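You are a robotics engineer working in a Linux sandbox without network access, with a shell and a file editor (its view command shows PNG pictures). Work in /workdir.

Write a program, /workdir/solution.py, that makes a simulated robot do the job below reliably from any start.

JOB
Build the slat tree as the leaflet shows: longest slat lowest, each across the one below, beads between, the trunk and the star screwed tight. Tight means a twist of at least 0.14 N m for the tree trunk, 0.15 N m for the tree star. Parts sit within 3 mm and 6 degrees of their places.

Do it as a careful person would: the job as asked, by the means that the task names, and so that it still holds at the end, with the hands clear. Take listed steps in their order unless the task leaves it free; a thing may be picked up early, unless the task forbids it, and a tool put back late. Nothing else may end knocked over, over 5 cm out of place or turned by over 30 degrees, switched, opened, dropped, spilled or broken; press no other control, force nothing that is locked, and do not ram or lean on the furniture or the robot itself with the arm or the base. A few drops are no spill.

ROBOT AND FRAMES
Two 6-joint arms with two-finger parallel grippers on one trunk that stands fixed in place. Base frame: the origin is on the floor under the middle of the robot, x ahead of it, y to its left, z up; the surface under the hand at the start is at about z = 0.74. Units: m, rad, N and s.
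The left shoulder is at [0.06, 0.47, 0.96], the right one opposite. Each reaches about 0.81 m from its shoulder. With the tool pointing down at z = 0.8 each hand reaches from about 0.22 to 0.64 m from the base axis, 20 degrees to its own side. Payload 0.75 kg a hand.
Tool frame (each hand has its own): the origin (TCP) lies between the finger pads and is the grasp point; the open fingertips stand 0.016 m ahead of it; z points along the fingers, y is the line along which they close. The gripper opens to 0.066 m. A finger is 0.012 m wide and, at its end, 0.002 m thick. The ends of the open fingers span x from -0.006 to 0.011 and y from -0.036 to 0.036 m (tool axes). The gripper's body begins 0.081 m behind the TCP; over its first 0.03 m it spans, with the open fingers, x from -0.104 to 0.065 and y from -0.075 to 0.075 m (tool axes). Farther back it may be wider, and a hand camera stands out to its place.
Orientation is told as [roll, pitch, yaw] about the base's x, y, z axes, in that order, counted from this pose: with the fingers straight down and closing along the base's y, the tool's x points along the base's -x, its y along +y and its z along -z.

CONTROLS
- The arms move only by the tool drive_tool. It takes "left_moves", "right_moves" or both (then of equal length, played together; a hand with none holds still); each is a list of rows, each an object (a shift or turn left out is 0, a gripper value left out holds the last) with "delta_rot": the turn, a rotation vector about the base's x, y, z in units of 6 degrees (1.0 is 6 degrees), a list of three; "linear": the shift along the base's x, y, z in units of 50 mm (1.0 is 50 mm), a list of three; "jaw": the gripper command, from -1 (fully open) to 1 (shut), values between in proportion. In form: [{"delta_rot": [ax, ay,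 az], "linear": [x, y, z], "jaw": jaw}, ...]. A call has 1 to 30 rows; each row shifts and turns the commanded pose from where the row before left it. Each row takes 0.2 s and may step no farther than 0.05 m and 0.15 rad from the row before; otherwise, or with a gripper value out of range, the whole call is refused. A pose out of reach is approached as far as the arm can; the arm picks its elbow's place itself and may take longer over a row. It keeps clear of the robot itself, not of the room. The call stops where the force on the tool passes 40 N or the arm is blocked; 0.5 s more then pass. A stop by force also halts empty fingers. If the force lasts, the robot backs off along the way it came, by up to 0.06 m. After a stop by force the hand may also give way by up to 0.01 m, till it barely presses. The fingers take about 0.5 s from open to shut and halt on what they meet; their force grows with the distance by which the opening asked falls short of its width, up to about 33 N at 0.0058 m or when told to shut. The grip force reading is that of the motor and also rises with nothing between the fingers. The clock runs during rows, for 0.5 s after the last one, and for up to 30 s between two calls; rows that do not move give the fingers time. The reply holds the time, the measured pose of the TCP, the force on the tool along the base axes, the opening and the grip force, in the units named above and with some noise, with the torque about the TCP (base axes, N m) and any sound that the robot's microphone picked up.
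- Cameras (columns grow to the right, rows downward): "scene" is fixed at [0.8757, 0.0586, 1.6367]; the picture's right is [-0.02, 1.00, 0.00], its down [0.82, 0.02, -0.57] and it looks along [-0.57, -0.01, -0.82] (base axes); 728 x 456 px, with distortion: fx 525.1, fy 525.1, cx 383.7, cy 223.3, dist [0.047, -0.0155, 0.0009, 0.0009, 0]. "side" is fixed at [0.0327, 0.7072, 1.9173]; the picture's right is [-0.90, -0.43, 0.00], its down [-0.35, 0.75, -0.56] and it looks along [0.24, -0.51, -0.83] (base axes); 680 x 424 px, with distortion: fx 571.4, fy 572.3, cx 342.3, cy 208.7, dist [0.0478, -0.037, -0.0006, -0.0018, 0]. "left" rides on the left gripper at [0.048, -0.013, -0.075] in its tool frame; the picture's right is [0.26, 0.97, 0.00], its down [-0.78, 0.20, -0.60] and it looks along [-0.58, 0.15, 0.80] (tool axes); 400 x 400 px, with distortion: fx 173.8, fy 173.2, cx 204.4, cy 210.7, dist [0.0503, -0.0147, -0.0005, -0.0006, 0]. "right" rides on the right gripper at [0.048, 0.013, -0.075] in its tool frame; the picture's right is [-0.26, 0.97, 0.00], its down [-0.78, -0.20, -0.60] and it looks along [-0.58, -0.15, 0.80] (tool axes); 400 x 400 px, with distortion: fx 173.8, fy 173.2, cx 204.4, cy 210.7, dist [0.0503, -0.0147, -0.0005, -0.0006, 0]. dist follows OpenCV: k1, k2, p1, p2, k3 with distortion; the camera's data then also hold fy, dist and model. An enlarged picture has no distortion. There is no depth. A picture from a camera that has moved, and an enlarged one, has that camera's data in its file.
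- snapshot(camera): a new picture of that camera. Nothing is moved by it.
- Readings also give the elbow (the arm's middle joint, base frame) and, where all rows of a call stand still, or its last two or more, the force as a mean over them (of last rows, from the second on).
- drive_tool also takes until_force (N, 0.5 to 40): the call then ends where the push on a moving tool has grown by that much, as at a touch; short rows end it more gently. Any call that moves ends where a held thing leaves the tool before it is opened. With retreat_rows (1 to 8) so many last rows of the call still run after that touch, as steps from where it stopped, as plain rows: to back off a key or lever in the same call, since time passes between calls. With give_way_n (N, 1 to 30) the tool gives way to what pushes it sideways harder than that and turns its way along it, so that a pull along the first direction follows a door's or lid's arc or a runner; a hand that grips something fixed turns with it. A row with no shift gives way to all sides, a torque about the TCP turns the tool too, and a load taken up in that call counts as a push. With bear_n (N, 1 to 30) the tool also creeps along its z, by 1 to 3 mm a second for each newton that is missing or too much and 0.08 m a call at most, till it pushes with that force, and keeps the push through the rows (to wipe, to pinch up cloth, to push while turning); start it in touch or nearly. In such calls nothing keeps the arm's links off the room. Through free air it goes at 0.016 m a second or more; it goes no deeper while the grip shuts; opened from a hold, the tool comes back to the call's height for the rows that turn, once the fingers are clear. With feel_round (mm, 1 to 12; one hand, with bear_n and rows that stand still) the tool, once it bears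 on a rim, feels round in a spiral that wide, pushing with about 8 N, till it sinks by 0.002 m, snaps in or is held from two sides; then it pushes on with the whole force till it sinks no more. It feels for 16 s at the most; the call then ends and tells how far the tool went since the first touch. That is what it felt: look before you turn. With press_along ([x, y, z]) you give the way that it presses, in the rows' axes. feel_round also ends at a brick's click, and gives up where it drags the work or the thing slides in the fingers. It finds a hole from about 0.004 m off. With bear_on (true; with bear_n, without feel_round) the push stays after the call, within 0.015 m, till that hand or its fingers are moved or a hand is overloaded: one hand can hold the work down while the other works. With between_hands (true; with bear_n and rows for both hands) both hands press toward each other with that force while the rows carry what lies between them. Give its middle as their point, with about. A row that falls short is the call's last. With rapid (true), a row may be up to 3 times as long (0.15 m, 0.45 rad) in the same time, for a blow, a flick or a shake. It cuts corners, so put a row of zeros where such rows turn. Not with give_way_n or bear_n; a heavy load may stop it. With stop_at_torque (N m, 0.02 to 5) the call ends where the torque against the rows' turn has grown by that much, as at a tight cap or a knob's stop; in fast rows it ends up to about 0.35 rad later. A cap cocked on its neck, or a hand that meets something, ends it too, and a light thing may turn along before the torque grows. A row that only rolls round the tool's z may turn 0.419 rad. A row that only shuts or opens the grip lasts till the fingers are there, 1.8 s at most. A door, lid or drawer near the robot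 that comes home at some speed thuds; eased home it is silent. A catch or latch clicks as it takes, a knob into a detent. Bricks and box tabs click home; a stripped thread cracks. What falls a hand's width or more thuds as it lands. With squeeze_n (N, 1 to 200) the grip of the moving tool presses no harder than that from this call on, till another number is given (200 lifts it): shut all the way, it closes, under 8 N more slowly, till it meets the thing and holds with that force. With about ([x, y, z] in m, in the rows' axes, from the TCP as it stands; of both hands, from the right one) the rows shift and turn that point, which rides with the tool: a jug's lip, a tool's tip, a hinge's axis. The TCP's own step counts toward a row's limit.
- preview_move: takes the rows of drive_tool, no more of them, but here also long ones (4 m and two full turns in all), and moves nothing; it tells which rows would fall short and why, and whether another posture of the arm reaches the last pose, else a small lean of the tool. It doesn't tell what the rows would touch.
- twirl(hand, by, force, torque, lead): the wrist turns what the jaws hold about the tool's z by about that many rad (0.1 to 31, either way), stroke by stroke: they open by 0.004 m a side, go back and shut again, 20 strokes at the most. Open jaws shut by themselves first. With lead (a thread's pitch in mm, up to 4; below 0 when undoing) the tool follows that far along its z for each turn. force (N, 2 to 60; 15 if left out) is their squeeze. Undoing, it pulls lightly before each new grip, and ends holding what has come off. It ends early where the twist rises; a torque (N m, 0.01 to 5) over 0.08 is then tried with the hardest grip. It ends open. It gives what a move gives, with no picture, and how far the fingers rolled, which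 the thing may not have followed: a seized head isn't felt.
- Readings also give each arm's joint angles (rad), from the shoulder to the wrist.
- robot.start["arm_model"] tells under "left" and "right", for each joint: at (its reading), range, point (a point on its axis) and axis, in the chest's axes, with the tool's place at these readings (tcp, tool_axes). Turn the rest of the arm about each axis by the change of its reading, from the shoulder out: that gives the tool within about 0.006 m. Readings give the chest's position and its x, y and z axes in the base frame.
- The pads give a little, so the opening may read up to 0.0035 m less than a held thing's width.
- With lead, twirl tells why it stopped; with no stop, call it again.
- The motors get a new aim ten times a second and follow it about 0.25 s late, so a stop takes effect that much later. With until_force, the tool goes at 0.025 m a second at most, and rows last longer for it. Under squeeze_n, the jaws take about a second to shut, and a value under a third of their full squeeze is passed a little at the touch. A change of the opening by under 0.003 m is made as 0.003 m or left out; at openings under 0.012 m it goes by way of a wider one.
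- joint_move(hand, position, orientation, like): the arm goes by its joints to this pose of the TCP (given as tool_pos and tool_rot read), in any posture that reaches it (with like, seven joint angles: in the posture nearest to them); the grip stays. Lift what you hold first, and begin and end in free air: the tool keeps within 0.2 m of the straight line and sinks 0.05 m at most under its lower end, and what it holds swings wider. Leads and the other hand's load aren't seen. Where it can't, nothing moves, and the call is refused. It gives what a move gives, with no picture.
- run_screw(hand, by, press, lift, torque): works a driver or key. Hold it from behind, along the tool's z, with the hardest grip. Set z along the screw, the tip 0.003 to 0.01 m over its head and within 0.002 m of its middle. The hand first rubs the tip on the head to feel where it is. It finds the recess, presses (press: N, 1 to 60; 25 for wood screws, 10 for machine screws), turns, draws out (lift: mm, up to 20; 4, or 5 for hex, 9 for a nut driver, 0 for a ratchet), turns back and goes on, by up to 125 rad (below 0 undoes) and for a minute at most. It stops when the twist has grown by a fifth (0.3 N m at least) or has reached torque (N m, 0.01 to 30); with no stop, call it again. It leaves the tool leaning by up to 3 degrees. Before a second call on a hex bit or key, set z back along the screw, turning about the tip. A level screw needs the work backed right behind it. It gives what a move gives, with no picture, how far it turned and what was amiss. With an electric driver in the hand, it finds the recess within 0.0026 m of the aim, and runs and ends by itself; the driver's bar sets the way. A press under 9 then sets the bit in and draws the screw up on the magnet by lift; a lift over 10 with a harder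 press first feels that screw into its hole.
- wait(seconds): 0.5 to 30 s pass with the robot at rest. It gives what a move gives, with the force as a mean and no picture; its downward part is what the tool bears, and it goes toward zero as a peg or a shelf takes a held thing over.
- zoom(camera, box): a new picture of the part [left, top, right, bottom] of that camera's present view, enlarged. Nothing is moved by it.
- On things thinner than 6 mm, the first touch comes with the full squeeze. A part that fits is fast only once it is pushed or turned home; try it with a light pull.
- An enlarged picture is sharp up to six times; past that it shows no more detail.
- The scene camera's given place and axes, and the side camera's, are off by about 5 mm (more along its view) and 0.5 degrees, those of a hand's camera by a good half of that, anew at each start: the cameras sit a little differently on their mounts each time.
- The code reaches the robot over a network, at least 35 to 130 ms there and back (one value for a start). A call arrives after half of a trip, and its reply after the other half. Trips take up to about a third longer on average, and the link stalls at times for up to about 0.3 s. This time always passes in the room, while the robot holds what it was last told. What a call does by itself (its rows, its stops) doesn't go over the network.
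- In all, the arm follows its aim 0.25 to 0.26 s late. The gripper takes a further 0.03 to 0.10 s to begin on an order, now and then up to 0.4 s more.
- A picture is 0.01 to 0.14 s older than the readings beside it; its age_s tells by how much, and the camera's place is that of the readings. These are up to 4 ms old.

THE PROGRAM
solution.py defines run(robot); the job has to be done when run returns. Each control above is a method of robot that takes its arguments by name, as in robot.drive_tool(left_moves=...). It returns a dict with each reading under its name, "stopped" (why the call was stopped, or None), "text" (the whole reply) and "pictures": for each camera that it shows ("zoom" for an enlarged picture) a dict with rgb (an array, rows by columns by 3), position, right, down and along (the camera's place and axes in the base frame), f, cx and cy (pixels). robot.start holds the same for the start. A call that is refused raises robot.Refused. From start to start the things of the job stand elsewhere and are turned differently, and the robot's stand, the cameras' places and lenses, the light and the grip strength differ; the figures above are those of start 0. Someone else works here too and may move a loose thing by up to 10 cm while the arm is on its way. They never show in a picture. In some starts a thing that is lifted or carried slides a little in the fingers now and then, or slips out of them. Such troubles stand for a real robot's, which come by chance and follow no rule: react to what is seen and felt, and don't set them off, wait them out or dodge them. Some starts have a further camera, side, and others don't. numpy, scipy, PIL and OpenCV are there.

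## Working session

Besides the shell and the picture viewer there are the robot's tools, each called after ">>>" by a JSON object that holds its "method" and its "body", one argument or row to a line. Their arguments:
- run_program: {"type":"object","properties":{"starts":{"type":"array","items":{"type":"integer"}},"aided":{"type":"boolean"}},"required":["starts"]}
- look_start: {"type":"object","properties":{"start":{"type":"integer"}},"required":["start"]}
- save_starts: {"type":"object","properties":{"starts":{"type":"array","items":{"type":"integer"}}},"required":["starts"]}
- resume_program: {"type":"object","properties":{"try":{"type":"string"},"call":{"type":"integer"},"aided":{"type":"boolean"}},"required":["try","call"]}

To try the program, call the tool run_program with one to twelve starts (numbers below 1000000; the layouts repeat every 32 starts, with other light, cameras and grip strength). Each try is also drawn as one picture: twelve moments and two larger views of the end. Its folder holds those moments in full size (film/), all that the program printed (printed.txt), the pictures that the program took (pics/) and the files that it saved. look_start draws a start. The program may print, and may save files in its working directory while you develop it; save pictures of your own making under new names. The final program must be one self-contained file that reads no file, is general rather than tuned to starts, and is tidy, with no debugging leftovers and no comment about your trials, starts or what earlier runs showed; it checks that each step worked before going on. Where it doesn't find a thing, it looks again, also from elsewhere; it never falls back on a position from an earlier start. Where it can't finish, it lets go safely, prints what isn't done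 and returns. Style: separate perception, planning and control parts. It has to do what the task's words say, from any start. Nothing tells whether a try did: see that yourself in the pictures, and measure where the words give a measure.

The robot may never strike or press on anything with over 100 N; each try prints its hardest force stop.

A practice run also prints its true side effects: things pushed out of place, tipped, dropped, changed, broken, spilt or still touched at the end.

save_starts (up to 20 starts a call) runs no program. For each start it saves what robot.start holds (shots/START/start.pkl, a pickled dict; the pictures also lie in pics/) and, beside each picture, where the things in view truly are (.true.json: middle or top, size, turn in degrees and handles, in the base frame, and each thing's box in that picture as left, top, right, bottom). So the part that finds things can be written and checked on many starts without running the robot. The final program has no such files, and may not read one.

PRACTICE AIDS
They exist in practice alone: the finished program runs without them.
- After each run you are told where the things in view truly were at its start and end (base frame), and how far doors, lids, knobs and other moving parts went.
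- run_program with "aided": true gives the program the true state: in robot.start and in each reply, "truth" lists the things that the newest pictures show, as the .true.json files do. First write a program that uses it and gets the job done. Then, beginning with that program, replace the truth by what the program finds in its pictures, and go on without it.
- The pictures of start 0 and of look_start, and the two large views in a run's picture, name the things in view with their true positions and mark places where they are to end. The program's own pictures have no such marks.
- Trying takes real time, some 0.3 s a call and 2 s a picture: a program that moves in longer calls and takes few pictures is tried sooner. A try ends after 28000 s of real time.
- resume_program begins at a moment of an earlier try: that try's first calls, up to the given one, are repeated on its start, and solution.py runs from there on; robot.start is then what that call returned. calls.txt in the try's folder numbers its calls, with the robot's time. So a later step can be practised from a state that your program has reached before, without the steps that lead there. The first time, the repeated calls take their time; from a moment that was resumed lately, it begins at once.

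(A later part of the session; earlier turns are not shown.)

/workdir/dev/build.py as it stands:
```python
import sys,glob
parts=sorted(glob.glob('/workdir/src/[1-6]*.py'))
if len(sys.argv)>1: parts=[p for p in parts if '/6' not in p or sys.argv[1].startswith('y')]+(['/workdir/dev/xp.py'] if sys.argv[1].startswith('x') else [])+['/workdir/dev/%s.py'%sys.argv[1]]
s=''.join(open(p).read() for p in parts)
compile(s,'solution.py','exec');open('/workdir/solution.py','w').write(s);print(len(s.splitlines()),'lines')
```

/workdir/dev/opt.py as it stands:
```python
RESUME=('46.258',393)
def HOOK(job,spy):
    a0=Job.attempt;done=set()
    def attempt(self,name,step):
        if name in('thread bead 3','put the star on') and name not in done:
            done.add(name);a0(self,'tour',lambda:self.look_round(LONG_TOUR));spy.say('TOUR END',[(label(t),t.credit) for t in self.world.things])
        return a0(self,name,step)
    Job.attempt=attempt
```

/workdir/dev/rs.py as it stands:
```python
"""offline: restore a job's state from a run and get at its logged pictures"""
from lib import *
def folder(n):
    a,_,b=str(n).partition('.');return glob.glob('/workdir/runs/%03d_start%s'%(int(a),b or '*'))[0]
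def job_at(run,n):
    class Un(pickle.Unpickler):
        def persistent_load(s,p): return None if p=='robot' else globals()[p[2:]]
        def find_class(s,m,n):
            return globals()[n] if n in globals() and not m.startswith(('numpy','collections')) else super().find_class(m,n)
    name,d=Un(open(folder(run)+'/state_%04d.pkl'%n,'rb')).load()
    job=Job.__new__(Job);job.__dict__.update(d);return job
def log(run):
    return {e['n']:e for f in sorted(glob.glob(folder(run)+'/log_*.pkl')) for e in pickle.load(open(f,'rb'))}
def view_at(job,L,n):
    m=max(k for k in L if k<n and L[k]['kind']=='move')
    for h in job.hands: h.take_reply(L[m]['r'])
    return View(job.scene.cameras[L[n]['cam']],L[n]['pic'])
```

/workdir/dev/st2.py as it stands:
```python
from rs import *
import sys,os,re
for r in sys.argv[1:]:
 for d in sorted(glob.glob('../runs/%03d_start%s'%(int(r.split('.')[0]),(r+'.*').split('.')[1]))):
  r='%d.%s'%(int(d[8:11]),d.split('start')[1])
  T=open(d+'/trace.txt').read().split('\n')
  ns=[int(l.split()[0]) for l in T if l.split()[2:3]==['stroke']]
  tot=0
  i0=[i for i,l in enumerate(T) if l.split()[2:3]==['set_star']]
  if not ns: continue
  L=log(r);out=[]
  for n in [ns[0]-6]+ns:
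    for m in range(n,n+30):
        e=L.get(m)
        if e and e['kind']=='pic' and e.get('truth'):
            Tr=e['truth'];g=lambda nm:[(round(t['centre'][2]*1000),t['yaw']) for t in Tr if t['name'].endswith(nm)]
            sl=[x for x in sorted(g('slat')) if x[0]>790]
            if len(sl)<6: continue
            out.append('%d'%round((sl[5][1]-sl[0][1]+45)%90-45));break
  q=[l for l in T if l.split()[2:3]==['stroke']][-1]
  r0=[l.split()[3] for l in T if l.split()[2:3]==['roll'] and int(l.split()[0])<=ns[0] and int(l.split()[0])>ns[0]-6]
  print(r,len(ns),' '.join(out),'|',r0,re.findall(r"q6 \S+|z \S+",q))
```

```bash
cd /workdir; : > dev/opt.py; rm -rf runs/047*/pics; grep -n "draw G" -A12 runs/047_start258/trace.txt | cut -c1-150; grep "TOUR END" -B22 runs/047_start258/trace.txt | cut -c1-130; python - <<'EOF'
import subprocess
print(subprocess.run('cd dev; python st2.py 47',shell=True,capture_output=True,text=True).stdout)
EOF
grep measure_slats runs/047_start258/trace.txt
```

```text
19: 419   653   draw G(left slat140 lean-39 off0 c0.00)
20- 422   658    . le 0.5mm 0.1deg sl9 0.1s
21- 424   661    . le 0.2mm 0.0deg sl8 0.1s
22- 428   668    press left [-0. -0. -6.] lag [ 0.9 -0.1 -2.1] z 763.3
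23- 429   669    press left [-0.  -0.  -3.9] lag [ 0.8 -0.1 -5.9] z 763.2
24- 430   671    press left [15.  0.  0.] lag [11.2  0.6 -3.6] z 760.8
25- 431   674    press left [15.  0.  0.] lag [13.8  3.6 -3.6] z 760.9
26- 432   676    press left [15.  0.  0.] lag [15.   4.3 -3.5] z 760.8
27- 433   678    press left [15.  0.  0.] lag [10.   3.3 -4.1] z 761.3
28- 434   681    press left [15.  0.  0.] lag [11.3  4.1 -3.9] z 761.1
29- 436   684   SETBACK the slat was out of reach
30- 436   684  recover 1
31- 436   684   look_again
 489   756    press left [ -0.3   0.1 -20. ] lag [  0.2   0.4 -11.1] z 893.3
 490   759    press left [ -0.2   0.4 -20. ] lag [  0.    1.  -11.7] z 873.9
 491   762    press left [ -0.2   0.6 -20. ] lag [  0.    0.8 -11.5] z 853.6
 495   768   . riz 0.3mm 0.0deg ba9 sl9 sl6 sl9 sl9 sl9 sl9 be8 be6 tr8 0.3s
 496   768   . le 0.4mm 0.1deg ho9 ba8 sl9 sl7 sl9 sl9 sl9 be9 st9 tr9 0.3s
 501   779  . le 0.4mm 0.1deg ho9 ba9 sl9 sl9 sl9 sl9 sl9 sl9 be9 st8 tr8 0.6s
 503   783  . le 0.3mm 0.1deg ba9 sl9 sl9 sl9 sl9 sl9 be9 be9 tr8 0.2s
 505   787  . le 0.3mm 0.1deg ba9 sl9 sl9 sl9 sl9 tr8 0.2s
 507   791  . le 0.2mm 0.1deg sl9 sl9 0.1s
 509   795  . le 0.1mm 0.1deg sl9 sl9 0.1s
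 511   798  . le 0.4mm 0.1deg ho9 ba8 sl9 sl9 sl9 sl9 sl9 sl9 0.2s
 513   804  . le 0.2mm 0.1deg ho9 ba9 sl9 sl7 sl9 sl9 sl9 sl9 be9 be9 st9 tr8 0.2s
 515   809  . le 0.2mm 0.1deg ba9 sl9 sl9 sl9 sl9 sl9 sl8 be9 tr9 0.4s
 519   817  . ri 1.0mm 0.3deg ho9 ba7 sl9? sl9 sl9? sl8 sl9 sl8 be9 be9 be9 st9 tr9 0.3s
 521   821  . ri 0.4mm 0.2deg ba8 sl9 sl9 sl9 sl9 sl9 tr8 0.3s
 523   826  . ri 0.5mm 0.1deg BA5 sl9? sl9 sl9 sl9 sl9 be9 be9 be9 tr8 BE2 0.8s
 525   831  . ri 0.2mm 0.1deg ho9 ba8 sl8 sl7 sl8 be9 be9 be9 st8 tr5? 0.4s
 527   836  . ri 0.6mm 0.2deg ho9 be9 be9 be9 st9 0.1s
 529   840  . ri 0.1mm 0.1deg ho9 sl9 be9 st9 0.1s
 531   843  . ri 0.4mm 0.1deg ho9 ba8 sl9 sl9 sl9 sl9 be9 st8 0.2s
 533   849  . ri 0.1mm 0.1deg ho9 ba8 sl9 sl7 sl9? sl9? sl9 sl9 be9 be9 be9 tr8 0.2s
 535   854  . ri 0.6mm 0.1deg ho9 ba9 sl9 sl9? sl9 sl9 be9 be9 be9 st9 tr8 0.5s
 536   859  TOUR END [('holder', 3), ('base', 3), ('slat65', 3), ('slat165', 3), ('slat115', 3), ('slat90', 3), ('slat140', 3), ('
--
 778  1208  check_slats
 781  1208   . lez 0.4mm 0.1deg ho9 ba9 sl8 sl9 sl9 sl9 tr9 0.3s
 781  1208   . riz 0.3mm 0.1deg ba9 sl9 sl9 sl9 sl9 sl9 sl9 be9 be8 be5? be7 tr8 0.6s
 781  1208   . scz 0.0mm 0.0deg ba9 sl9 sl9 sl9 sl9 sl9 sl9 be8 be9 be9 be9 be9 tr7 0.3s
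 781  1208   measure_slats 0.1/0.1 0.1/-0.0 -0.4/-0.5 -0.1/0.4 0.4/0.5
 786  1223  . le 0.3mm 0.1deg ho9 ba9 sl9 sl9 sl9 sl7 sl8 sl9 tr7 0.8s
 788  1227  . le 0.3mm 0.1deg ba8 sl9 sl9 sl9 sl9 sl9 tr6 BE0 0.5s
 790  1231  . le 0.3mm 0.1deg ba9 sl9 sl9 tr8 0.1s
 792  1235  . le 0.0mm 0.0deg  0.0s
 794  1239  . le 0.0mm 0.0deg  0.0s
 796  1243  . le 0.3mm 0.1deg ho9 ba8 sl9 sl9 sl9 BE0 0.3s
 798  1249  . le 0.3mm 0.2deg ho9 ba9 sl9 sl9 sl9 sl9 sl9 st8 tr6 0.3s
 800  1254  . le 0.2mm 0.2deg ba9 sl8 sl8 sl8 sl6 sl9 sl8 tr9 0.7s
 804  1262  . ri 0.5mm 0.2deg ho9 ba6 sl8 sl9 sl7 sl9 sl9 sl9 st9 tr9 BE0 0.5s
 806  1266  . ri 1.0mm 0.2deg ba9 sl9 sl9 sl9 sl9 sl9 sl9 tr9 0.3s
 808  1272  . ri 0.4mm 0.1deg ba6 sl9 sl8 sl9 sl9 sl9 tr5? BE3 0.7s
 810  1276  . ri 0.3mm 0.1deg ho9 ba8 sl9 sl7 sl6 sl8 st8 0.4s
 812  1281  . ri 0.3mm 0.1deg ho9 st9 0.1s
 814  1285  . ri 0.2mm 0.2deg ho9 sl9 st9 0.1s
 816  1288  . ri 0.2mm 0.1deg ho9 ba9 sl9 sl9 sl9 st9 0.2s
 818  1294  . ri 0.2mm 0.2deg ho9 ba8 sl9 sl8 sl9 sl9 sl9 tr6 0.5s
 820  1299  . ri 0.2mm 0.1deg ho9 ba9 sl9 sl9 sl8 sl8 sl9 sl9 st9 tr9 0.6s
 821  1304  TOUR END [('holder', 3), ('base', 3), ('slat65', 3), ('slat165', 3), ('slat115', 3), ('slat90', 3), ('slat140', 3), ('
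47.258 8 3 2 3 3 3 3 -1 0 -3 | ['4.91'] ["q6 1.45',", "z 175.1')"]

 781  1208   measure_slats 0.1/0.1 0.1/-0.0 -0.4/-0.5 -0.1/0.4 0.4/0.5
 880  1389   measure_slats 0.2/0.2 0.2/0.0 -0.5/-0.7 -0.2/0.3 0.4/0.6
 893  1409   measure_slats 0.2/0.2 0.3/0.1 -0.5/-0.8 -0.2/0.2 1.2/1.4
 905  1428   measure_slats 0.2/0.2 0.3/0.1 -0.3/-0.6 -0.0/0.3 1.6/1.6
 917  1447   measure_slats 0.1/0.1 0.3/0.2 -0.3/-0.7 -0.2/0.1 1.3/1.5
 929  1465   measure_slats 0.2/0.2 0.3/0.1 -0.3/-0.6 -0.1/0.2 1.2/1.3
 942  1486   measure_slats 0.1/0.1 0.3/0.2 -0.4/-0.7 -0.1/0.3 -2.5/-2.4
 954  1506   measure_slats 0.2/0.2 0.3/0.1 -0.4/-0.7 0.2/0.6 -2.4/-2.7
 975  1548    measure_slats 0.3/0.3 0.5/0.1 -0.9/-1.4 -1.0/-0.1 -3.1/-2.1
```

```bash
cd /workdir/dev; cat opt.py; python build.py y1; rm -rf src_bak12; cp -r ../src src_bak12; df -h /workdir | tail -1
```

```text
2929 lines
/dev/vda        252G   38G   44G  47% /
```

>>> {"method": "run_program", "body": {
  "starts": [263,264,265,266,267,268,270,271,272,273,274,275],
  "aided": true
}}

```text
start 263: the program ran to its end; ended at 1333 s after 886 calls; force stops 0; side effects: none; picture: runs/048_start263/film.png
truly, at the start (base frame, m): cast stone base middle [0.439, 0.083, 0.758], turned -100.0 degrees; tree slat middle [0.466, 0.25, 0.745], turned -89.0 degrees; barrel bead middle [0.477, -0.071, 0.747], turned -161.0 degrees; tree slat middle [0.652, 0.226, 0.745], turned -92.0 degrees; barrel bead middle [0.613, -0.008, 0.747], turned -44.0 degrees; tree slat middle [0.34, 0.239, 0.745], turned -87.0 degrees; barrel bead middle [0.456, -0.148, 0.747], turned -42.0 degrees; tree slat middle [0.575, 0.128, 0.745], turned -113.0 degrees; barrel bead middle [0.47, -0.217, 0.747], turned 165.0 degrees; tree slat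 middle [0.395, 0.236, 0.745], turned 75.0 degrees; barrel bead middle [0.33, -0.204, 0.747], turned 92.0 degrees; tree slat middle [0.549, 0.238, 0.745], turned -84.0 degrees; tree trunk middle [0.61, -0.128, 0.838], turned 158.0 degrees; tree star middle [0.58, -0.202, 0.781], turned -112.0 degrees; ring quarter middle [0.376, -0.385, 0.749], turned -92.0 degrees; trunk holder middle [0.595, -0.165, 0.748], turned -112.0 degrees
truly, at the end (base frame, m): cast stone base middle [0.349, -0.055, 0.758], turned -123.0 degrees; tree slat middle [0.349, -0.056, 0.805], turned 155.0 degrees; barrel bead middle [0.349, -0.055, 0.818], turned -166.0 degrees; tree slat middle [0.349, -0.055, 0.831], turned -115.0 degrees; barrel bead middle [0.349, -0.056, 0.921], turned -24.0 degrees; tree slat middle [0.349, -0.055, 0.856], turned 155.0 degrees; barrel bead middle [0.349, -0.055, 0.844], turned -21.0 degrees; tree slat middle [0.349, -0.056, 0.882], turned -116.0 degrees; barrel bead middle [0.349, -0.056, 0.895], turned 176.0 degrees; tree slat middle [0.349, -0.055, 0.908], turned -27.0 degrees; barrel bead middle [0.349, -0.055, 0.869], turned 101.0 degrees; tree slat middle [0.349, -0.056, 0.934], turned -119.0 degrees; tree trunk middle [0.349, -0.055, 0.858], turned -176.0 degrees; tree star middle [0.349, -0.055, 0.973], turned -28.0 degrees; ring quarter middle [0.376, -0.385, 0.749], turned -92.0 degrees; ring quarter middle [0.481, -0.386, 0.749], turned -88.0 degrees
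The tree is built.
calls 886 sim 1331 real 2083 cpu 117

start 264: the program ran to its end; ended at 1430 s after 902 calls; force stops 0; side effects: none; picture: runs/048_start264/film.png
truly, at the start (base frame, m): cast stone base middle [0.399, -0.002, 0.758], turned -12.0 degrees; tree slat middle [0.357, 0.207, 0.745], turned -86.0 degrees; barrel bead middle [0.298, -0.037, 0.747], turned -56.0 degrees; tree slat middle [0.554, 0.146, 0.745], turned -88.0 degrees; barrel bead middle [0.438, -0.162, 0.747], turned -169.0 degrees; tree slat middle [0.258, 0.109, 0.745], turned 89.0 degrees; barrel bead middle [0.41, -0.261, 0.747], turned 173.0 degrees; tree slat middle [0.487, 0.132, 0.745], turned -93.0 degrees; barrel bead middle [0.249, -0.199, 0.747], turned 159.0 degrees; tree slat middle [0.309, 0.2, 0.745], turned -87.0 degrees; barrel bead middle [0.397, -0.316, 0.747], turned -170.0 degrees; tree slat middle [0.427, 0.187, 0.745], turned -85.0 degrees; tree trunk middle [0.52, -0.07, 0.838], turned -175.0 degrees; tree star middle [0.527, -0.149, 0.781], turned -85.0 degrees; trunk holder middle [0.523, -0.109, 0.748], turned -85.0 degrees; ring quarter middle [0.276, -0.435, 0.749], turned -92.0 degrees
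truly, at the end (base frame, m): cast stone base middle [0.365, -0.065, 0.758], turned -19.0 degrees; tree slat middle [0.365, -0.064, 0.805], turned 156.0 degrees; barrel bead middle [0.365, -0.064, 0.921], turned -134.0 degrees; tree slat middle [0.365, -0.064, 0.831], turned -113.0 degrees; barrel bead middle [0.365, -0.065, 0.818], turned -142.0 degrees; tree slat middle [0.365, -0.064, 0.856], turned -24.0 degrees; barrel bead middle [0.365, -0.064, 0.869], turned -142.0 degrees; tree slat middle [0.365, -0.064, 0.882], turned -114.0 degrees; barrel bead middle [0.365, -0.064, 0.844], turned 100.0 degrees; tree slat middle [0.365, -0.064, 0.908], turned 156.0 degrees; barrel bead middle [0.365, -0.064, 0.895], turned -158.0 degrees; tree slat middle [0.365, -0.064, 0.934], turned 66.0 degrees; tree trunk middle [0.365, -0.065, 0.858], turned -174.0 degrees; tree star middle [0.365, -0.065, 0.973], turned -20.0 degrees; ring quarter middle [0.276, -0.435, 0.749], turned -92.0 degrees; ring quarter middle [0.381, -0.435, 0.749], turned -88.0 degrees
The tree is built.
calls 902 sim 1426 real 2063 cpu 127

start 265: the program ran to its end; ended at 1539 s after 981 calls; force stops 0; side effects: none; picture: runs/048_start265/film.png
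truly, at the start (base frame, m): cast stone base middle [0.493, 0.083, 0.758], turned -164.0 degrees; tree slat middle [0.429, 0.276, 0.745], turned -89.0 degrees; barrel bead middle [0.347, -0.023, 0.747], turned -178.0 degrees; tree slat middle [0.593, 0.312, 0.745], turned -84.0 degrees; barrel bead middle [0.429, -0.039, 0.747], turned 167.0 degrees; tree slat middle [0.304, 0.296, 0.745], turned -83.0 degrees; barrel bead middle [0.286, -0.07, 0.747], turned -167.0 degrees; tree slat middle [0.529, 0.343, 0.745], turned -84.0 degrees; barrel bead middle [0.422, -0.179, 0.747], turned 160.0 degrees; tree slat middle [0.366, 0.268, 0.745], turned -79.0 degrees; barrel bead middle [0.329, -0.162, 0.747], turned 178.0 degrees; tree slat middle [0.472, 0.279, 0.745], turned -92.0 degrees; tree trunk middle [0.549, -0.064, 0.838], turned -178.0 degrees; tree star middle [0.552, -0.144, 0.781], turned -88.0 degrees; trunk holder middle [0.551, -0.104, 0.748], turned -88.0 degrees; ring quarter middle [0.326, -0.335, 0.749], turned -92.0 degrees
truly, at the end (base frame, m): cast stone base middle [0.383, -0.091, 0.758], turned -180.0 degrees; tree slat middle [0.382, -0.091, 0.805], turned 76.0 degrees; barrel bead middle [0.383, -0.091, 0.869], turned 167.0 degrees; tree slat middle [0.383, -0.091, 0.831], turned -14.0 degrees; barrel bead middle [0.383, -0.091, 0.921], turned 167.0 degrees; tree slat middle [0.383, -0.091, 0.857], turned 75.0 degrees; barrel bead middle [0.383, -0.091, 0.895], turned -135.0 degrees; tree slat middle [0.383, -0.091, 0.882], turned -16.0 degrees; barrel bead middle [0.383, -0.091, 0.818], turned -175.0 degrees; tree slat middle [0.383, -0.091, 0.908], turned 74.0 degrees; barrel bead middle [0.382, -0.091, 0.844], turned -141.0 degrees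; tree slat middle [0.383, -0.091, 0.934], turned 165.0 degrees; tree trunk middle [0.383, -0.091, 0.858], turned -172.0 degrees; tree star middle [0.383, -0.091, 0.973], turned -32.0 degrees; ring quarter middle [0.326, -0.335, 0.749], turned -92.0 degrees; ring quarter middle [0.431, -0.335, 0.749], turned -88.0 degrees
The tree is built.
calls 981 sim 1537 real 2208 cpu 129

start 266: the program ran to its end; ended at 1633 s after 1026 calls; force stops 0; side effects: none; picture: runs/048_start266/film.png
truly, at the start (base frame, m): cast stone base middle [0.563, 0.094, 0.758], turned 129.0 degrees; tree slat middle [0.476, 0.279, 0.745], turned -92.0 degrees; barrel bead middle [0.349, 0.026, 0.747], turned -180.0 degrees; tree slat middle [0.637, 0.3, 0.745], turned -92.0 degrees; barrel bead middle [0.471, -0.051, 0.747], turned -38.0 degrees; tree slat middle [0.351, 0.227, 0.745], turned -89.0 degrees; barrel bead middle [0.466, -0.097, 0.747], turned -165.0 degrees; tree slat middle [0.594, 0.247, 0.745], turned -91.0 degrees; barrel bead middle [0.386, -0.084, 0.747], turned -169.0 degrees; tree slat middle [0.418, 0.227, 0.745], turned -98.0 degrees; barrel bead middle [0.356, -0.224, 0.747], turned 35.0 degrees; tree slat middle [0.539, 0.26, 0.745], turned -74.0 degrees; tree trunk middle [0.545, -0.048, 0.838], turned -168.0 degrees; tree star middle [0.562, -0.127, 0.781], turned -78.0 degrees; trunk holder middle [0.554, -0.088, 0.748], turned -78.0 degrees; ring quarter middle [0.376, -0.335, 0.749], turned -92.0 degrees
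truly, at the end (base frame, m): cast stone base middle [0.375, -0.071, 0.758], turned 104.0 degrees; tree slat middle [0.376, -0.071, 0.805], turned 149.0 degrees; barrel bead middle [0.375, -0.071, 0.921], turned 154.0 degrees; tree slat middle [0.375, -0.071, 0.831], turned -121.0 degrees; barrel bead middle [0.375, -0.071, 0.869], turned -57.0 degrees; tree slat middle [0.375, -0.071, 0.856], turned 149.0 degrees; barrel bead middle [0.375, -0.072, 0.818], turned -108.0 degrees; tree slat middle [0.375, -0.071, 0.882], turned -121.0 degrees; barrel bead middle [0.375, -0.071, 0.895], turned -149.0 degrees; tree slat middle [0.375, -0.071, 0.908], turned 147.0 degrees; barrel bead middle [0.375, -0.071, 0.844], turned 38.0 degrees; tree slat middle [0.375, -0.071, 0.934], turned -123.0 degrees; tree trunk middle [0.375, -0.071, 0.858], turned -160.0 degrees; tree star middle [0.375, -0.071, 0.973], turned 156.0 degrees; ring quarter middle [0.376, -0.335, 0.749], turned -92.0 degrees; ring quarter middle [0.481, -0.335, 0.749], turned -88.0 degrees
To thread slat 2: there is no place to lay the slat down
The tree is built.
calls 1026 sim 1631 real 2395 cpu 165

start 267: the program ran to its end; ended at 1431 s after 930 calls; force stops 0; side effects: none; picture: runs/048_start267/film.png
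truly, at the start (base frame, m): cast stone base middle [0.392, -0.035, 0.758], turned -121.0 degrees; tree slat middle [0.416, 0.15, 0.745], turned -89.0 degrees; barrel bead middle [0.393, -0.131, 0.747], turned 177.0 degrees; tree slat middle [0.588, 0.188, 0.745], turned -100.0 degrees; barrel bead middle [0.393, -0.183, 0.747], turned -165.0 degrees; tree slat middle [0.268, 0.096, 0.745], turned -89.0 degrees; barrel bead middle [0.297, -0.269, 0.747], turned -176.0 degrees; tree slat middle [0.522, 0.104, 0.745], turned -88.0 degrees; barrel bead middle [0.344, -0.2, 0.747], turned -3.0 degrees; tree slat middle [0.355, 0.096, 0.745], turned -80.0 degrees; barrel bead middle [0.36, -0.32, 0.747], turned 41.0 degrees; tree slat middle [0.47, 0.12, 0.745], turned -75.0 degrees; tree trunk middle [0.513, -0.197, 0.838], turned 170.0 degrees; tree star middle [0.5, -0.276, 0.781], turned -100.0 degrees; trunk holder middle [0.507, -0.237, 0.748], turned -100.0 degrees; ring quarter middle [0.326, -0.485, 0.749], turned -92.0 degrees
truly, at the end (base frame, m): cast stone base middle [0.327, -0.048, 0.758], turned -131.0 degrees; tree slat middle [0.327, -0.049, 0.805], turned 139.0 degrees; barrel bead middle [0.327, -0.049, 0.818], turned -167.0 degrees; tree slat middle [0.327, -0.049, 0.831], turned -132.0 degrees; barrel bead middle [0.327, -0.048, 0.844], turned -151.0 degrees; tree slat middle [0.327, -0.049, 0.856], turned -42.0 degrees; barrel bead middle [0.327, -0.049, 0.895], turned -168.0 degrees; tree slat middle [0.327, -0.049, 0.882], turned -132.0 degrees; barrel bead middle [0.327, -0.049, 0.869], turned 10.0 degrees; tree slat middle [0.327, -0.049, 0.908], turned -42.0 degrees; barrel bead middle [0.327, -0.049, 0.921], turned 69.0 degrees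; tree slat middle [0.327, -0.048, 0.934], turned -130.0 degrees; tree trunk middle [0.327, -0.048, 0.858], turned -175.0 degrees; tree star middle [0.327, -0.048, 0.973], turned -23.0 degrees; ring quarter middle [0.326, -0.485, 0.749], turned -92.0 degrees; trunk holder middle [0.506, -0.238, 0.748], turned -100.0 degrees
The tree is built.
calls 930 sim 1424 real 2222 cpu 145

start 268: the program ran to its end; ended at 1322 s after 881 calls; force stops 0; side effects: none; picture: runs/048_start268/film.png
truly, at the start (base frame, m): cast stone base middle [0.401, 0.001, 0.758], turned 18.0 degrees; tree slat middle [0.469, 0.202, 0.745], turned -86.0 degrees; barrel bead middle [0.401, -0.154, 0.747], turned -156.0 degrees; tree slat middle [0.636, 0.201, 0.745], turned -86.0 degrees; barrel bead middle [0.442, -0.113, 0.747], turned -179.0 degrees; tree slat middle [0.316, 0.177, 0.745], turned -86.0 degrees; barrel bead middle [0.515, -0.087, 0.747], turned 180.0 degrees; tree slat middle [0.572, 0.206, 0.745], turned -87.0 degrees; barrel bead middle [0.48, -0.165, 0.747], turned 169.0 degrees; tree slat middle [0.367, 0.141, 0.745], turned -95.0 degrees; barrel bead middle [0.351, -0.16, 0.747], turned -52.0 degrees; tree slat middle [0.522, 0.216, 0.745], turned -88.0 degrees; tree trunk middle [0.555, -0.165, 0.838], turned -146.0 degrees; tree star middle [0.599, -0.231, 0.781], turned -56.0 degrees; trunk holder middle [0.577, -0.198, 0.748], turned -56.0 degrees; ring quarter middle [0.376, -0.435, 0.749], turned -92.0 degrees
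truly, at the end (base frame, m): cast stone base middle [0.334, -0.047, 0.758], turned 10.0 degrees; tree slat middle [0.334, -0.047, 0.805], turned 139.0 degrees; barrel bead middle [0.334, -0.047, 0.869], turned -176.0 degrees; tree slat middle [0.334, -0.047, 0.831], turned -131.0 degrees; barrel bead middle [0.333, -0.047, 0.844], turned -129.0 degrees; tree slat middle [0.334, -0.047, 0.857], turned 139.0 degrees; barrel bead middle [0.334, -0.047, 0.895], turned -168.0 degrees; tree slat middle [0.334, -0.047, 0.882], turned -130.0 degrees; barrel bead middle [0.334, -0.047, 0.921], turned -173.0 degrees; tree slat middle [0.334, -0.047, 0.908], turned 139.0 degrees; barrel bead middle [0.334, -0.047, 0.818], turned -60.0 degrees; tree slat middle [0.334, -0.047, 0.934], turned -128.0 degrees; tree trunk middle [0.334, -0.047, 0.858], turned -112.0 degrees; tree star middle [0.334, -0.047, 0.973], turned -11.0 degrees; ring quarter middle [0.376, -0.435, 0.749], turned -92.0 degrees
The tree is built.
calls 881 sim 1320 real 2036 cpu 118

start 270: the program ran to its end; ended at 1367 s after 897 calls; force stops 0; side effects: none; picture: runs/048_start270/film.png
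truly, at the start (base frame, m): cast stone base middle [0.429, -0.038, 0.758], turned 8.0 degrees; tree slat middle [0.373, 0.153, 0.745], turned -89.0 degrees; barrel bead middle [0.277, -0.132, 0.747], turned 165.0 degrees; tree slat middle [0.537, 0.184, 0.745], turned -97.0 degrees; barrel bead middle [0.385, -0.243, 0.747], turned -161.0 degrees; tree slat middle [0.237, 0.094, 0.745], turned -99.0 degrees; barrel bead middle [0.317, -0.289, 0.747], turned -178.0 degrees; tree slat middle [0.47, 0.154, 0.745], turned -89.0 degrees; barrel bead middle [0.382, -0.199, 0.747], turned 170.0 degrees; tree slat middle [0.315, 0.093, 0.745], turned -103.0 degrees; barrel bead middle [0.333, -0.377, 0.747], turned -158.0 degrees; tree slat middle [0.424, 0.102, 0.745], turned -92.0 degrees; tree trunk middle [0.455, -0.242, 0.838], turned 176.0 degrees; tree star middle [0.449, -0.322, 0.781], turned -94.0 degrees; leaflet middle [0.693, -0.045, 0.873], turned -90.0 degrees; trunk holder middle [0.452, -0.282, 0.748], turned -94.0 degrees
truly, at the end (base frame, m): cast stone base middle [0.34, -0.046, 0.758], turned 5.0 degrees; tree slat middle [0.34, -0.047, 0.805], turned 144.0 degrees; barrel bead middle [0.34, -0.046, 0.818], turned 135.0 degrees; tree slat middle [0.34, -0.046, 0.831], turned -126.0 degrees; barrel bead middle [0.34, -0.047, 0.869], turned -151.0 degrees; tree slat middle [0.34, -0.047, 0.856], turned -38.0 degrees; barrel bead middle [0.34, -0.046, 0.895], turned -147.0 degrees; tree slat middle [0.34, -0.046, 0.882], turned -127.0 degrees; barrel bead middle [0.34, -0.046, 0.844], turned 114.0 degrees; tree slat middle [0.34, -0.046, 0.908], turned -36.0 degrees; barrel bead middle [0.34, -0.047, 0.921], turned -114.0 degrees; tree slat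 middle [0.34, -0.047, 0.934], turned -126.0 degrees; tree trunk middle [0.34, -0.046, 0.858], turned -27.0 degrees; tree star middle [0.34, -0.046, 0.973], turned -5.0 degrees; trunk holder middle [0.451, -0.283, 0.748], turned -95.0 degrees; ring quarter middle [0.276, -0.485, 0.749], turned -92.0 degrees
The tree is built.
calls 897 sim 1365 real 1974 cpu 127

start 271: the program ran to its end; ended at 1382 s after 914 calls; force stops 0; side effects: none; picture: runs/048_start271/film.png
truly, at the start (base frame, m): cast stone base middle [0.59, 0.116, 0.758], turned 90.0 degrees; tree slat middle [0.465, 0.294, 0.745], turned -86.0 degrees; barrel bead middle [0.355, -0.02, 0.747], turned 145.0 degrees; tree slat middle [0.651, 0.287, 0.745], turned -104.0 degrees; barrel bead middle [0.602, -0.004, 0.747], turned -173.0 degrees; tree slat middle [0.346, 0.342, 0.745], turned -104.0 degrees; barrel bead middle [0.438, -0.055, 0.747], turned -172.0 degrees; tree slat middle [0.579, 0.316, 0.745], turned -105.0 degrees; barrel bead middle [0.366, -0.141, 0.747], turned 157.0 degrees; tree slat middle [0.408, 0.19, 0.745], turned -100.0 degrees; barrel bead middle [0.449, -0.207, 0.747], turned -137.0 degrees; tree slat middle [0.517, 0.278, 0.745], turned -90.0 degrees; tree trunk middle [0.54, -0.126, 0.838], turned 176.0 degrees; tree star middle [0.535, -0.206, 0.781], turned -94.0 degrees; trunk holder middle [0.537, -0.166, 0.748], turned -94.0 degrees; ring quarter middle [0.376, -0.335, 0.749], turned -92.0 degrees
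truly, at the end (base frame, m): cast stone base middle [0.353, -0.046, 0.758], turned 60.0 degrees; tree slat middle [0.354, -0.046, 0.805], turned 149.0 degrees; barrel bead middle [0.353, -0.047, 0.921], turned -142.0 degrees; tree slat middle [0.354, -0.046, 0.83], turned -121.0 degrees; barrel bead middle [0.354, -0.046, 0.869], turned -171.0 degrees; tree slat middle [0.354, -0.046, 0.856], turned 149.0 degrees; barrel bead middle [0.354, -0.047, 0.895], turned -161.0 degrees; tree slat middle [0.354, -0.046, 0.882], turned -120.0 degrees; barrel bead middle [0.354, -0.046, 0.818], turned 160.0 degrees; tree slat middle [0.353, -0.047, 0.908], turned 149.0 degrees; barrel bead middle [0.354, -0.046, 0.843], turned -77.0 degrees; tree slat middle [0.354, -0.047, 0.934], turned 60.0 degrees; tree trunk middle [0.353, -0.046, 0.858], turned -151.0 degrees; tree star middle [0.534, -0.206, 0.781], turned -92.0 degrees; ring quarter middle [0.376, -0.335, 0.749], turned -92.0 degrees; ring quarter middle [0.481, -0.336, 0.749], turned -88.0 degrees
To put the star on: the star is not where it was
To put the star on: the star is not where it was
To put the star on: the star is not where it was
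To put the star on: the star is not where it was
To put the star on: the star is not where it was
To put the star on: the star is not where it was
To put the star on: the star is not where it was
Not done: put the star on; screw the star tight; check the tree
calls 914 sim 1382 real 1464 cpu 156

start 272: the program ran to its end; ended at 1524 s after 969 calls; force stops 0; side effects: none; picture: runs/048_start272/film.png
truly, at the start (base frame, m): cast stone base middle [0.477, 0.081, 0.758], turned 84.0 degrees; tree slat middle [0.421, 0.245, 0.745], turned -94.0 degrees; barrel bead middle [0.372, -0.046, 0.747], turned -90.0 degrees; tree slat middle [0.576, 0.252, 0.745], turned -86.0 degrees; barrel bead middle [0.414, -0.048, 0.747], turned -37.0 degrees; tree slat middle [0.303, 0.253, 0.745], turned 91.0 degrees; barrel bead middle [0.321, -0.131, 0.747], turned 171.0 degrees; tree slat middle [0.52, 0.297, 0.745], turned -85.0 degrees; barrel bead middle [0.362, -0.142, 0.747], turned 167.0 degrees; tree slat middle [0.364, 0.262, 0.745], turned -77.0 degrees; barrel bead middle [0.429, -0.28, 0.747], turned 160.0 degrees; tree slat middle [0.495, 0.188, 0.745], turned -79.0 degrees; tree trunk middle [0.528, -0.069, 0.838], turned 157.0 degrees; tree star middle [0.497, -0.143, 0.781], turned -113.0 degrees; trunk holder middle [0.513, -0.106, 0.748], turned -113.0 degrees; ring quarter middle [0.326, -0.385, 0.749], turned -92.0 degrees
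truly, at the end (base frame, m): cast stone base middle [0.321, -0.029, 0.758], turned 65.0 degrees; tree slat middle [0.321, -0.028, 0.805], turned 147.0 degrees; barrel bead middle [0.321, -0.028, 0.895], turned -10.0 degrees; tree slat middle [0.321, -0.028, 0.831], turned -123.0 degrees; barrel bead middle [0.321, -0.028, 0.921], turned 14.0 degrees; tree slat middle [0.321, -0.028, 0.857], turned -34.0 degrees; barrel bead middle [0.321, -0.028, 0.818], turned -163.0 degrees; tree slat middle [0.321, -0.028, 0.882], turned 56.0 degrees; barrel bead middle [0.321, -0.028, 0.844], turned 124.0 degrees; tree slat middle [0.321, -0.028, 0.908], turned 145.0 degrees; barrel bead middle [0.321, -0.028, 0.869], turned 167.0 degrees; tree slat middle [0.321, -0.028, 0.934], turned -123.0 degrees; tree trunk middle [0.321, -0.029, 0.858], turned 163.0 degrees; tree star middle [0.321, -0.029, 0.973], turned -19.0 degrees; ring quarter middle [0.326, -0.385, 0.749], turned -92.0 degrees; ring quarter middle [0.431, -0.385, 0.749], turned -88.0 degrees
The tree is built.
calls 969 sim 1521 real 2204 cpu 138

start 273: the program ran to its end; ended at 1727 s after 1053 calls; force stops 0; side effects: none; picture: runs/048_start273/film.png
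truly, at the start (base frame, m): cast stone base middle [0.456, -0.017, 0.758], turned 115.0 degrees; tree slat middle [0.364, 0.211, 0.745], turned -87.0 degrees; barrel bead middle [0.249, -0.023, 0.747], turned 170.0 degrees; tree slat middle [0.551, 0.158, 0.745], turned -82.0 degrees; barrel bead middle [0.251, -0.112, 0.747], turned -175.0 degrees; tree slat middle [0.247, 0.161, 0.745], turned -105.0 degrees; barrel bead middle [0.291, -0.164, 0.747], turned 160.0 degrees; tree slat middle [0.472, 0.194, 0.745], turned -87.0 degrees; barrel bead middle [0.29, -0.243, 0.747], turned 162.0 degrees; tree slat middle [0.312, 0.174, 0.745], turned -84.0 degrees; barrel bead middle [0.343, -0.184, 0.747], turned -166.0 degrees; tree slat middle [0.421, 0.205, 0.745], turned -88.0 degrees; tree trunk middle [0.449, -0.193, 0.838], turned -168.0 degrees; tree star middle [0.465, -0.272, 0.781], turned -78.0 degrees; trunk holder middle [0.457, -0.232, 0.748], turned -78.0 degrees; ring quarter middle [0.276, -0.435, 0.749], turned -92.0 degrees
truly, at the end (base frame, m): cast stone base middle [0.324, -0.04, 0.758], turned 109.0 degrees; tree slat middle [0.323, -0.039, 0.805], turned 129.0 degrees; barrel bead middle [0.323, -0.04, 0.921], turned 173.0 degrees; tree slat middle [0.323, -0.04, 0.831], turned -142.0 degrees; barrel bead middle [0.323, -0.04, 0.895], turned -167.0 degrees; tree slat middle [0.324, -0.04, 0.856], turned -53.0 degrees; barrel bead middle [0.323, -0.04, 0.818], turned 179.0 degrees; tree slat middle [0.323, -0.04, 0.882], turned 37.0 degrees; barrel bead middle [0.323, -0.04, 0.869], turned 171.0 degrees; tree slat middle [0.324, -0.039, 0.908], turned 126.0 degrees; barrel bead middle [0.323, -0.04, 0.844], turned -163.0 degrees;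 tree slat middle [0.323, -0.039, 0.934], turned 37.0 degrees; tree trunk middle [0.324, -0.04, 0.858], turned -13.0 degrees; tree star middle [0.324, -0.04, 0.973], turned -50.0 degrees; ring quarter middle [0.276, -0.435, 0.749], turned -92.0 degrees; ring quarter middle [0.381, -0.435, 0.749], turned -88.0 degrees
The tree is built.
calls 1053 sim 1722 real 2535 cpu 173

start 274: the program ran to its end; ended at 1697 s after 1073 calls; force stops 0; side effects: none; picture: runs/048_start274/film.png
truly, at the start (base frame, m): cast stone base middle [0.388, 0.093, 0.758], turned -126.0 degrees; tree slat middle [0.361, 0.311, 0.745], turned -93.0 degrees; barrel bead middle [0.249, 0.027, 0.747], turned -145.0 degrees; tree slat middle [0.548, 0.197, 0.745], turned -108.0 degrees; barrel bead middle [0.353, -0.104, 0.747], turned -160.0 degrees; tree slat middle [0.24, 0.316, 0.745], turned -89.0 degrees; barrel bead middle [0.235, -0.09, 0.747], turned -58.0 degrees; tree slat middle [0.483, 0.317, 0.745], turned -91.0 degrees; barrel bead middle [0.474, -0.199, 0.747], turned 139.0 degrees; tree slat middle [0.286, 0.325, 0.745], turned -89.0 degrees; barrel bead middle [0.217, -0.157, 0.747], turned -149.0 degrees; tree slat middle [0.43, 0.285, 0.745], turned -112.0 degrees; tree trunk middle [0.497, -0.034, 0.838], turned -160.0 degrees; tree star middle [0.525, -0.109, 0.781], turned -70.0 degrees; trunk holder middle [0.511, -0.071, 0.748], turned -70.0 degrees; ring quarter middle [0.381, -0.335, 0.749], turned -88.0 degrees
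truly, at the end (base frame, m): cast stone base middle [0.332, -0.051, 0.758], turned -157.0 degrees; tree slat middle [0.331, -0.051, 0.805], turned 131.0 degrees; barrel bead middle [0.332, -0.051, 0.895], turned -121.0 degrees; tree slat middle [0.332, -0.051, 0.831], turned -141.0 degrees; barrel bead middle [0.332, -0.051, 0.818], turned -79.0 degrees; tree slat middle [0.332, -0.051, 0.856], turned 129.0 degrees; barrel bead middle [0.332, -0.051, 0.921], turned -66.0 degrees; tree slat middle [0.332, -0.051, 0.882], turned 38.0 degrees; barrel bead middle [0.331, -0.051, 0.869], turned 169.0 degrees; tree slat middle [0.332, -0.051, 0.908], turned 130.0 degrees; barrel bead middle [0.332, -0.051, 0.844], turned 162.0 degrees; tree slat middle [0.332, -0.051, 0.934], turned 41.0 degrees; tree trunk middle [0.332, -0.051, 0.858], turned -153.0 degrees; tree star middle [0.332, -0.051, 0.973], turned 150.0 degrees; ring quarter middle [0.276, -0.335, 0.749], turned -92.0 degrees; ring quarter middle [0.381, -0.335, 0.749], turned -88.0 degrees
To set the base within reach: the bead is not where it was
To thread slat 3: the slat slipped out of the left hand
To thread slat 3: the slat is not where it was
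To screw the star tight: the fingertips are not on the base
The tree is built.
calls 1073 sim 1694 real 2438 cpu 159

start 275: the program ran to its end; ended at 1445 s after 931 calls; force stops 1, the hardest at 40 N; side effects: none; picture: runs/048_start275/film.png
truly, at the start (base frame, m): cast stone base middle [0.357, -0.018, 0.758], turned -49.0 degrees; tree slat middle [0.366, 0.179, 0.745], turned -94.0 degrees; barrel bead middle [0.221, -0.077, 0.747], turned -161.0 degrees; tree slat middle [0.549, 0.13, 0.745], turned -88.0 degrees; barrel bead middle [0.288, -0.121, 0.747], turned 62.0 degrees; tree slat middle [0.255, 0.235, 0.745], turned -97.0 degrees; barrel bead middle [0.322, -0.233, 0.747], turned 144.0 degrees; tree slat middle [0.48, 0.17, 0.745], turned -93.0 degrees; barrel bead middle [0.433, -0.152, 0.747], turned -178.0 degrees; tree slat middle [0.314, 0.193, 0.745], turned -97.0 degrees; barrel bead middle [0.392, -0.242, 0.747], turned -155.0 degrees; tree slat middle [0.43, 0.188, 0.745], turned -89.0 degrees; tree trunk middle [0.54, -0.215, 0.838], turned 161.0 degrees; tree star middle [0.514, -0.291, 0.781], turned -109.0 degrees; trunk holder middle [0.527, -0.253, 0.748], turned -109.0 degrees; ring quarter middle [0.381, -0.435, 0.749], turned -88.0 degrees
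truly, at the end (base frame, m): cast stone base middle [0.338, -0.041, 0.758], turned -66.0 degrees; tree slat middle [0.338, -0.041, 0.805], turned 132.0 degrees; barrel bead middle [0.338, -0.041, 0.895], turned -108.0 degrees; tree slat middle [0.338, -0.041, 0.831], turned -140.0 degrees; barrel bead middle [0.338, -0.041, 0.921], turned 116.0 degrees; tree slat middle [0.338, -0.041, 0.857], turned -49.0 degrees; barrel bead middle [0.338, -0.041, 0.844], turned 160.0 degrees; tree slat middle [0.338, -0.041, 0.882], turned -139.0 degrees; barrel bead middle [0.338, -0.041, 0.818], turned -149.0 degrees; tree slat middle [0.338, -0.041, 0.908], turned 129.0 degrees; barrel bead middle [0.338, -0.041, 0.869], turned 162.0 degrees; tree slat middle [0.338, -0.041, 0.934], turned 40.0 degrees; tree trunk middle [0.338, -0.041, 0.858], turned -173.0 degrees; tree star middle [0.338, -0.041, 0.973], turned -40.0 degrees; ring quarter middle [0.276, -0.435, 0.749], turned -92.0 degrees; ring quarter middle [0.381, -0.435, 0.749], turned -88.0 degrees
To put the trunk on the base: the base is not where it was
To set the base within reach: the left hand was stopped: stopped in row 3 (left hand): the force on the tool passed its limit at 40 N (the readings are from after the stop); the commanded pose is now the measured one
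The tree is built.
calls 931 sim 1441 real 2080 cpu 129
```

```bash
cd /workdir; rm -rf runs/048_*/pics; n=$(grep -n "set_star" runs/048_start271/trace.txt | head -1 | cut -d: -f1); sed -n "$n,$((n+48))p" runs/048_start271/trace.txt | cut -c1-170
```

```text
 792  1197  set_star
 794  1208   pick G(right star lean0 off0 c0.00)
 797  1214    . ri 0.0mm 0.0deg HO2 BA4 ST5 0.8s
 797  1214      again ri ST5(9)
 798  1214    . riz 0.0mm 0.0deg HO1 ST3 0.1s
 798  1214      again ri ST2(-66)
 798  1214    . ri 0.0mm 0.0deg HO2 BA4 ST5 0.8s
 798  1214    SETBACK the star is not where it was
 798  1214  recover 1
 798  1214   look_again
 800  1223    locate_tree
 802  1223     . scz 0.1mm 0.0deg ho9 ba9 sl9 sl9 sl9 sl8 sl9 sl9 be9 be8 tr8 0.4s
 802  1223     . siz 0.3mm 0.0deg ho9 ba9 sl9 sl9 sl9 sl9 sl9 sl9 be7 be8 tr7 st9 0.4s
 802  1223     . scz 0.1mm 0.0deg ho9 ba9 sl9 sl9 sl9 sl8 sl9 sl9 be9 be8 tr8 0.3s
 802  1223     . siz 0.1mm 0.0deg ho9 ba9 sl9 sl9 sl9 sl9 sl9 sl9 be7 be8 tr7 st9 0.3s
 802  1223    inspect_top
 808  1223    . sc 0.2mm 0.0deg ho9 ba8 sl9 sl9 sl9 sl5? sl9 sl7 tr8 st9 0.9s
 808  1223    . si 0.0mm 0.0deg ho9 ba9 sl9 sl7 sl6 sl8 sl8 sl9 tr9 st8 0.3s
 809  1223    . scz 0.3mm 0.0deg ho9 ba9 sl9 sl9 sl9 sl8 sl9 sl9 be9 be9 be9 tr9 st9 0.3s
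 810  1223    . scz 0.1mm 0.0deg ho9 ba9 sl9 sl9 sl9 sl8 sl9 sl8 be9 be7 be9 be9 tr8 0.3s
 811  1223    . scz 0.1mm 0.0deg ho9 ba9 sl9 sl9 sl8 be9 tr7 st9 0.2s
 812  1223    . scz 0.1mm 0.0deg ho9 ba9 sl9 sl9 sl9 sl8 be9 tr7 0.4s
 812  1223    = holder(3,4) base(3,4) slat165(3,3) slat115(3,3) slat65(3,3) slat90(3,3) slat190(3,3) slat140(3,3) bead(3,4) bead(3,4) bead(3,4) bead(3,4) bead(3,3) trunk(
 812  1223  set_star
 813  1234   pick G(right star lean0 off0 c0.00)
 816  1240    . ri 0.1mm 0.1deg HO3 ba6 ST3 0.2s
 816  1240      again ri ST3(-15)
 817  1240    . riz 0.0mm 0.0deg HO2 ST3 0.2s
 817  1240      again ri ST3(-32)
 817  1240    . ri 0.0mm 0.0deg HO3 ba7 ST3 0.2s
 817  1240    SETBACK the star is not where it was
 817  1240  recover 2
 817  1240   look_again
 819  1249    locate_tree
 821  1249     . scz 0.1mm 0.0deg ho9 ba9 sl9 sl9 sl9 sl8 sl9 sl9 be9 be9 tr9 0.4s
 821  1249     . siz 0.2mm 0.0deg ho9 ba9 sl9 sl9 sl9 sl9 sl9 sl9 be7 be8 tr7 0.3s
 821  1249     . scz 0.1mm 0.0deg ho9 ba9 sl9 sl9 sl9 sl8 sl9 sl9 be9 be9 tr9 0.3s
 821  1249     . siz 0.1mm 0.0deg ho9 ba9 sl9 sl9 sl9 sl9 sl9 sl9 be7 be8 tr7 0.3s
 821  1249    inspect_top
 827  1249    . sc 0.0mm 0.0deg ho8 ba8 sl9 sl9 sl9 sl6 sl9 sl7 tr8 0.5s
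 827  1249    . si 0.0mm 0.0deg ho9 ba9 sl9 sl8 sl6 sl8 sl9 sl9 tr9 st8 0.5s
 828  1249    . scz 0.1mm 0.0deg ho9 ba9 sl9 sl9 sl9 sl8 sl9 sl9 be9 be9 tr9 st9 0.3s
 829  1249    . scz 0.1mm 0.0deg ho9 ba9 sl9 sl9 sl9 sl8 sl9 sl9 be9 be7 be9 be9 tr8 0.3s
 830  1249    . scz 0.1mm 0.0deg ho9 ba9 sl9 sl9 sl8 be9 tr9 st9 0.2s
 831  1249    . scz 0.1mm 0.0deg ho9 ba9 sl9 sl9 sl9 sl8 be9 tr7 0.4s
 831  1249    = holder(3,4) base(3,4) slat165(3,3) slat115(3,3) slat65(3,3) slat90(3,3) slat190(3,3) slat140(3,3) bead(3,4) bead(3,4) bead(3,4) bead(3,4) bead(3,3) trunk(
 831  1249  set_star
 832  1259   pick G(right star lean0 off0 c0.00)
 835  1265    . ri 0.0mm 0.0deg HO2 BA2 ST4 0.6s
```

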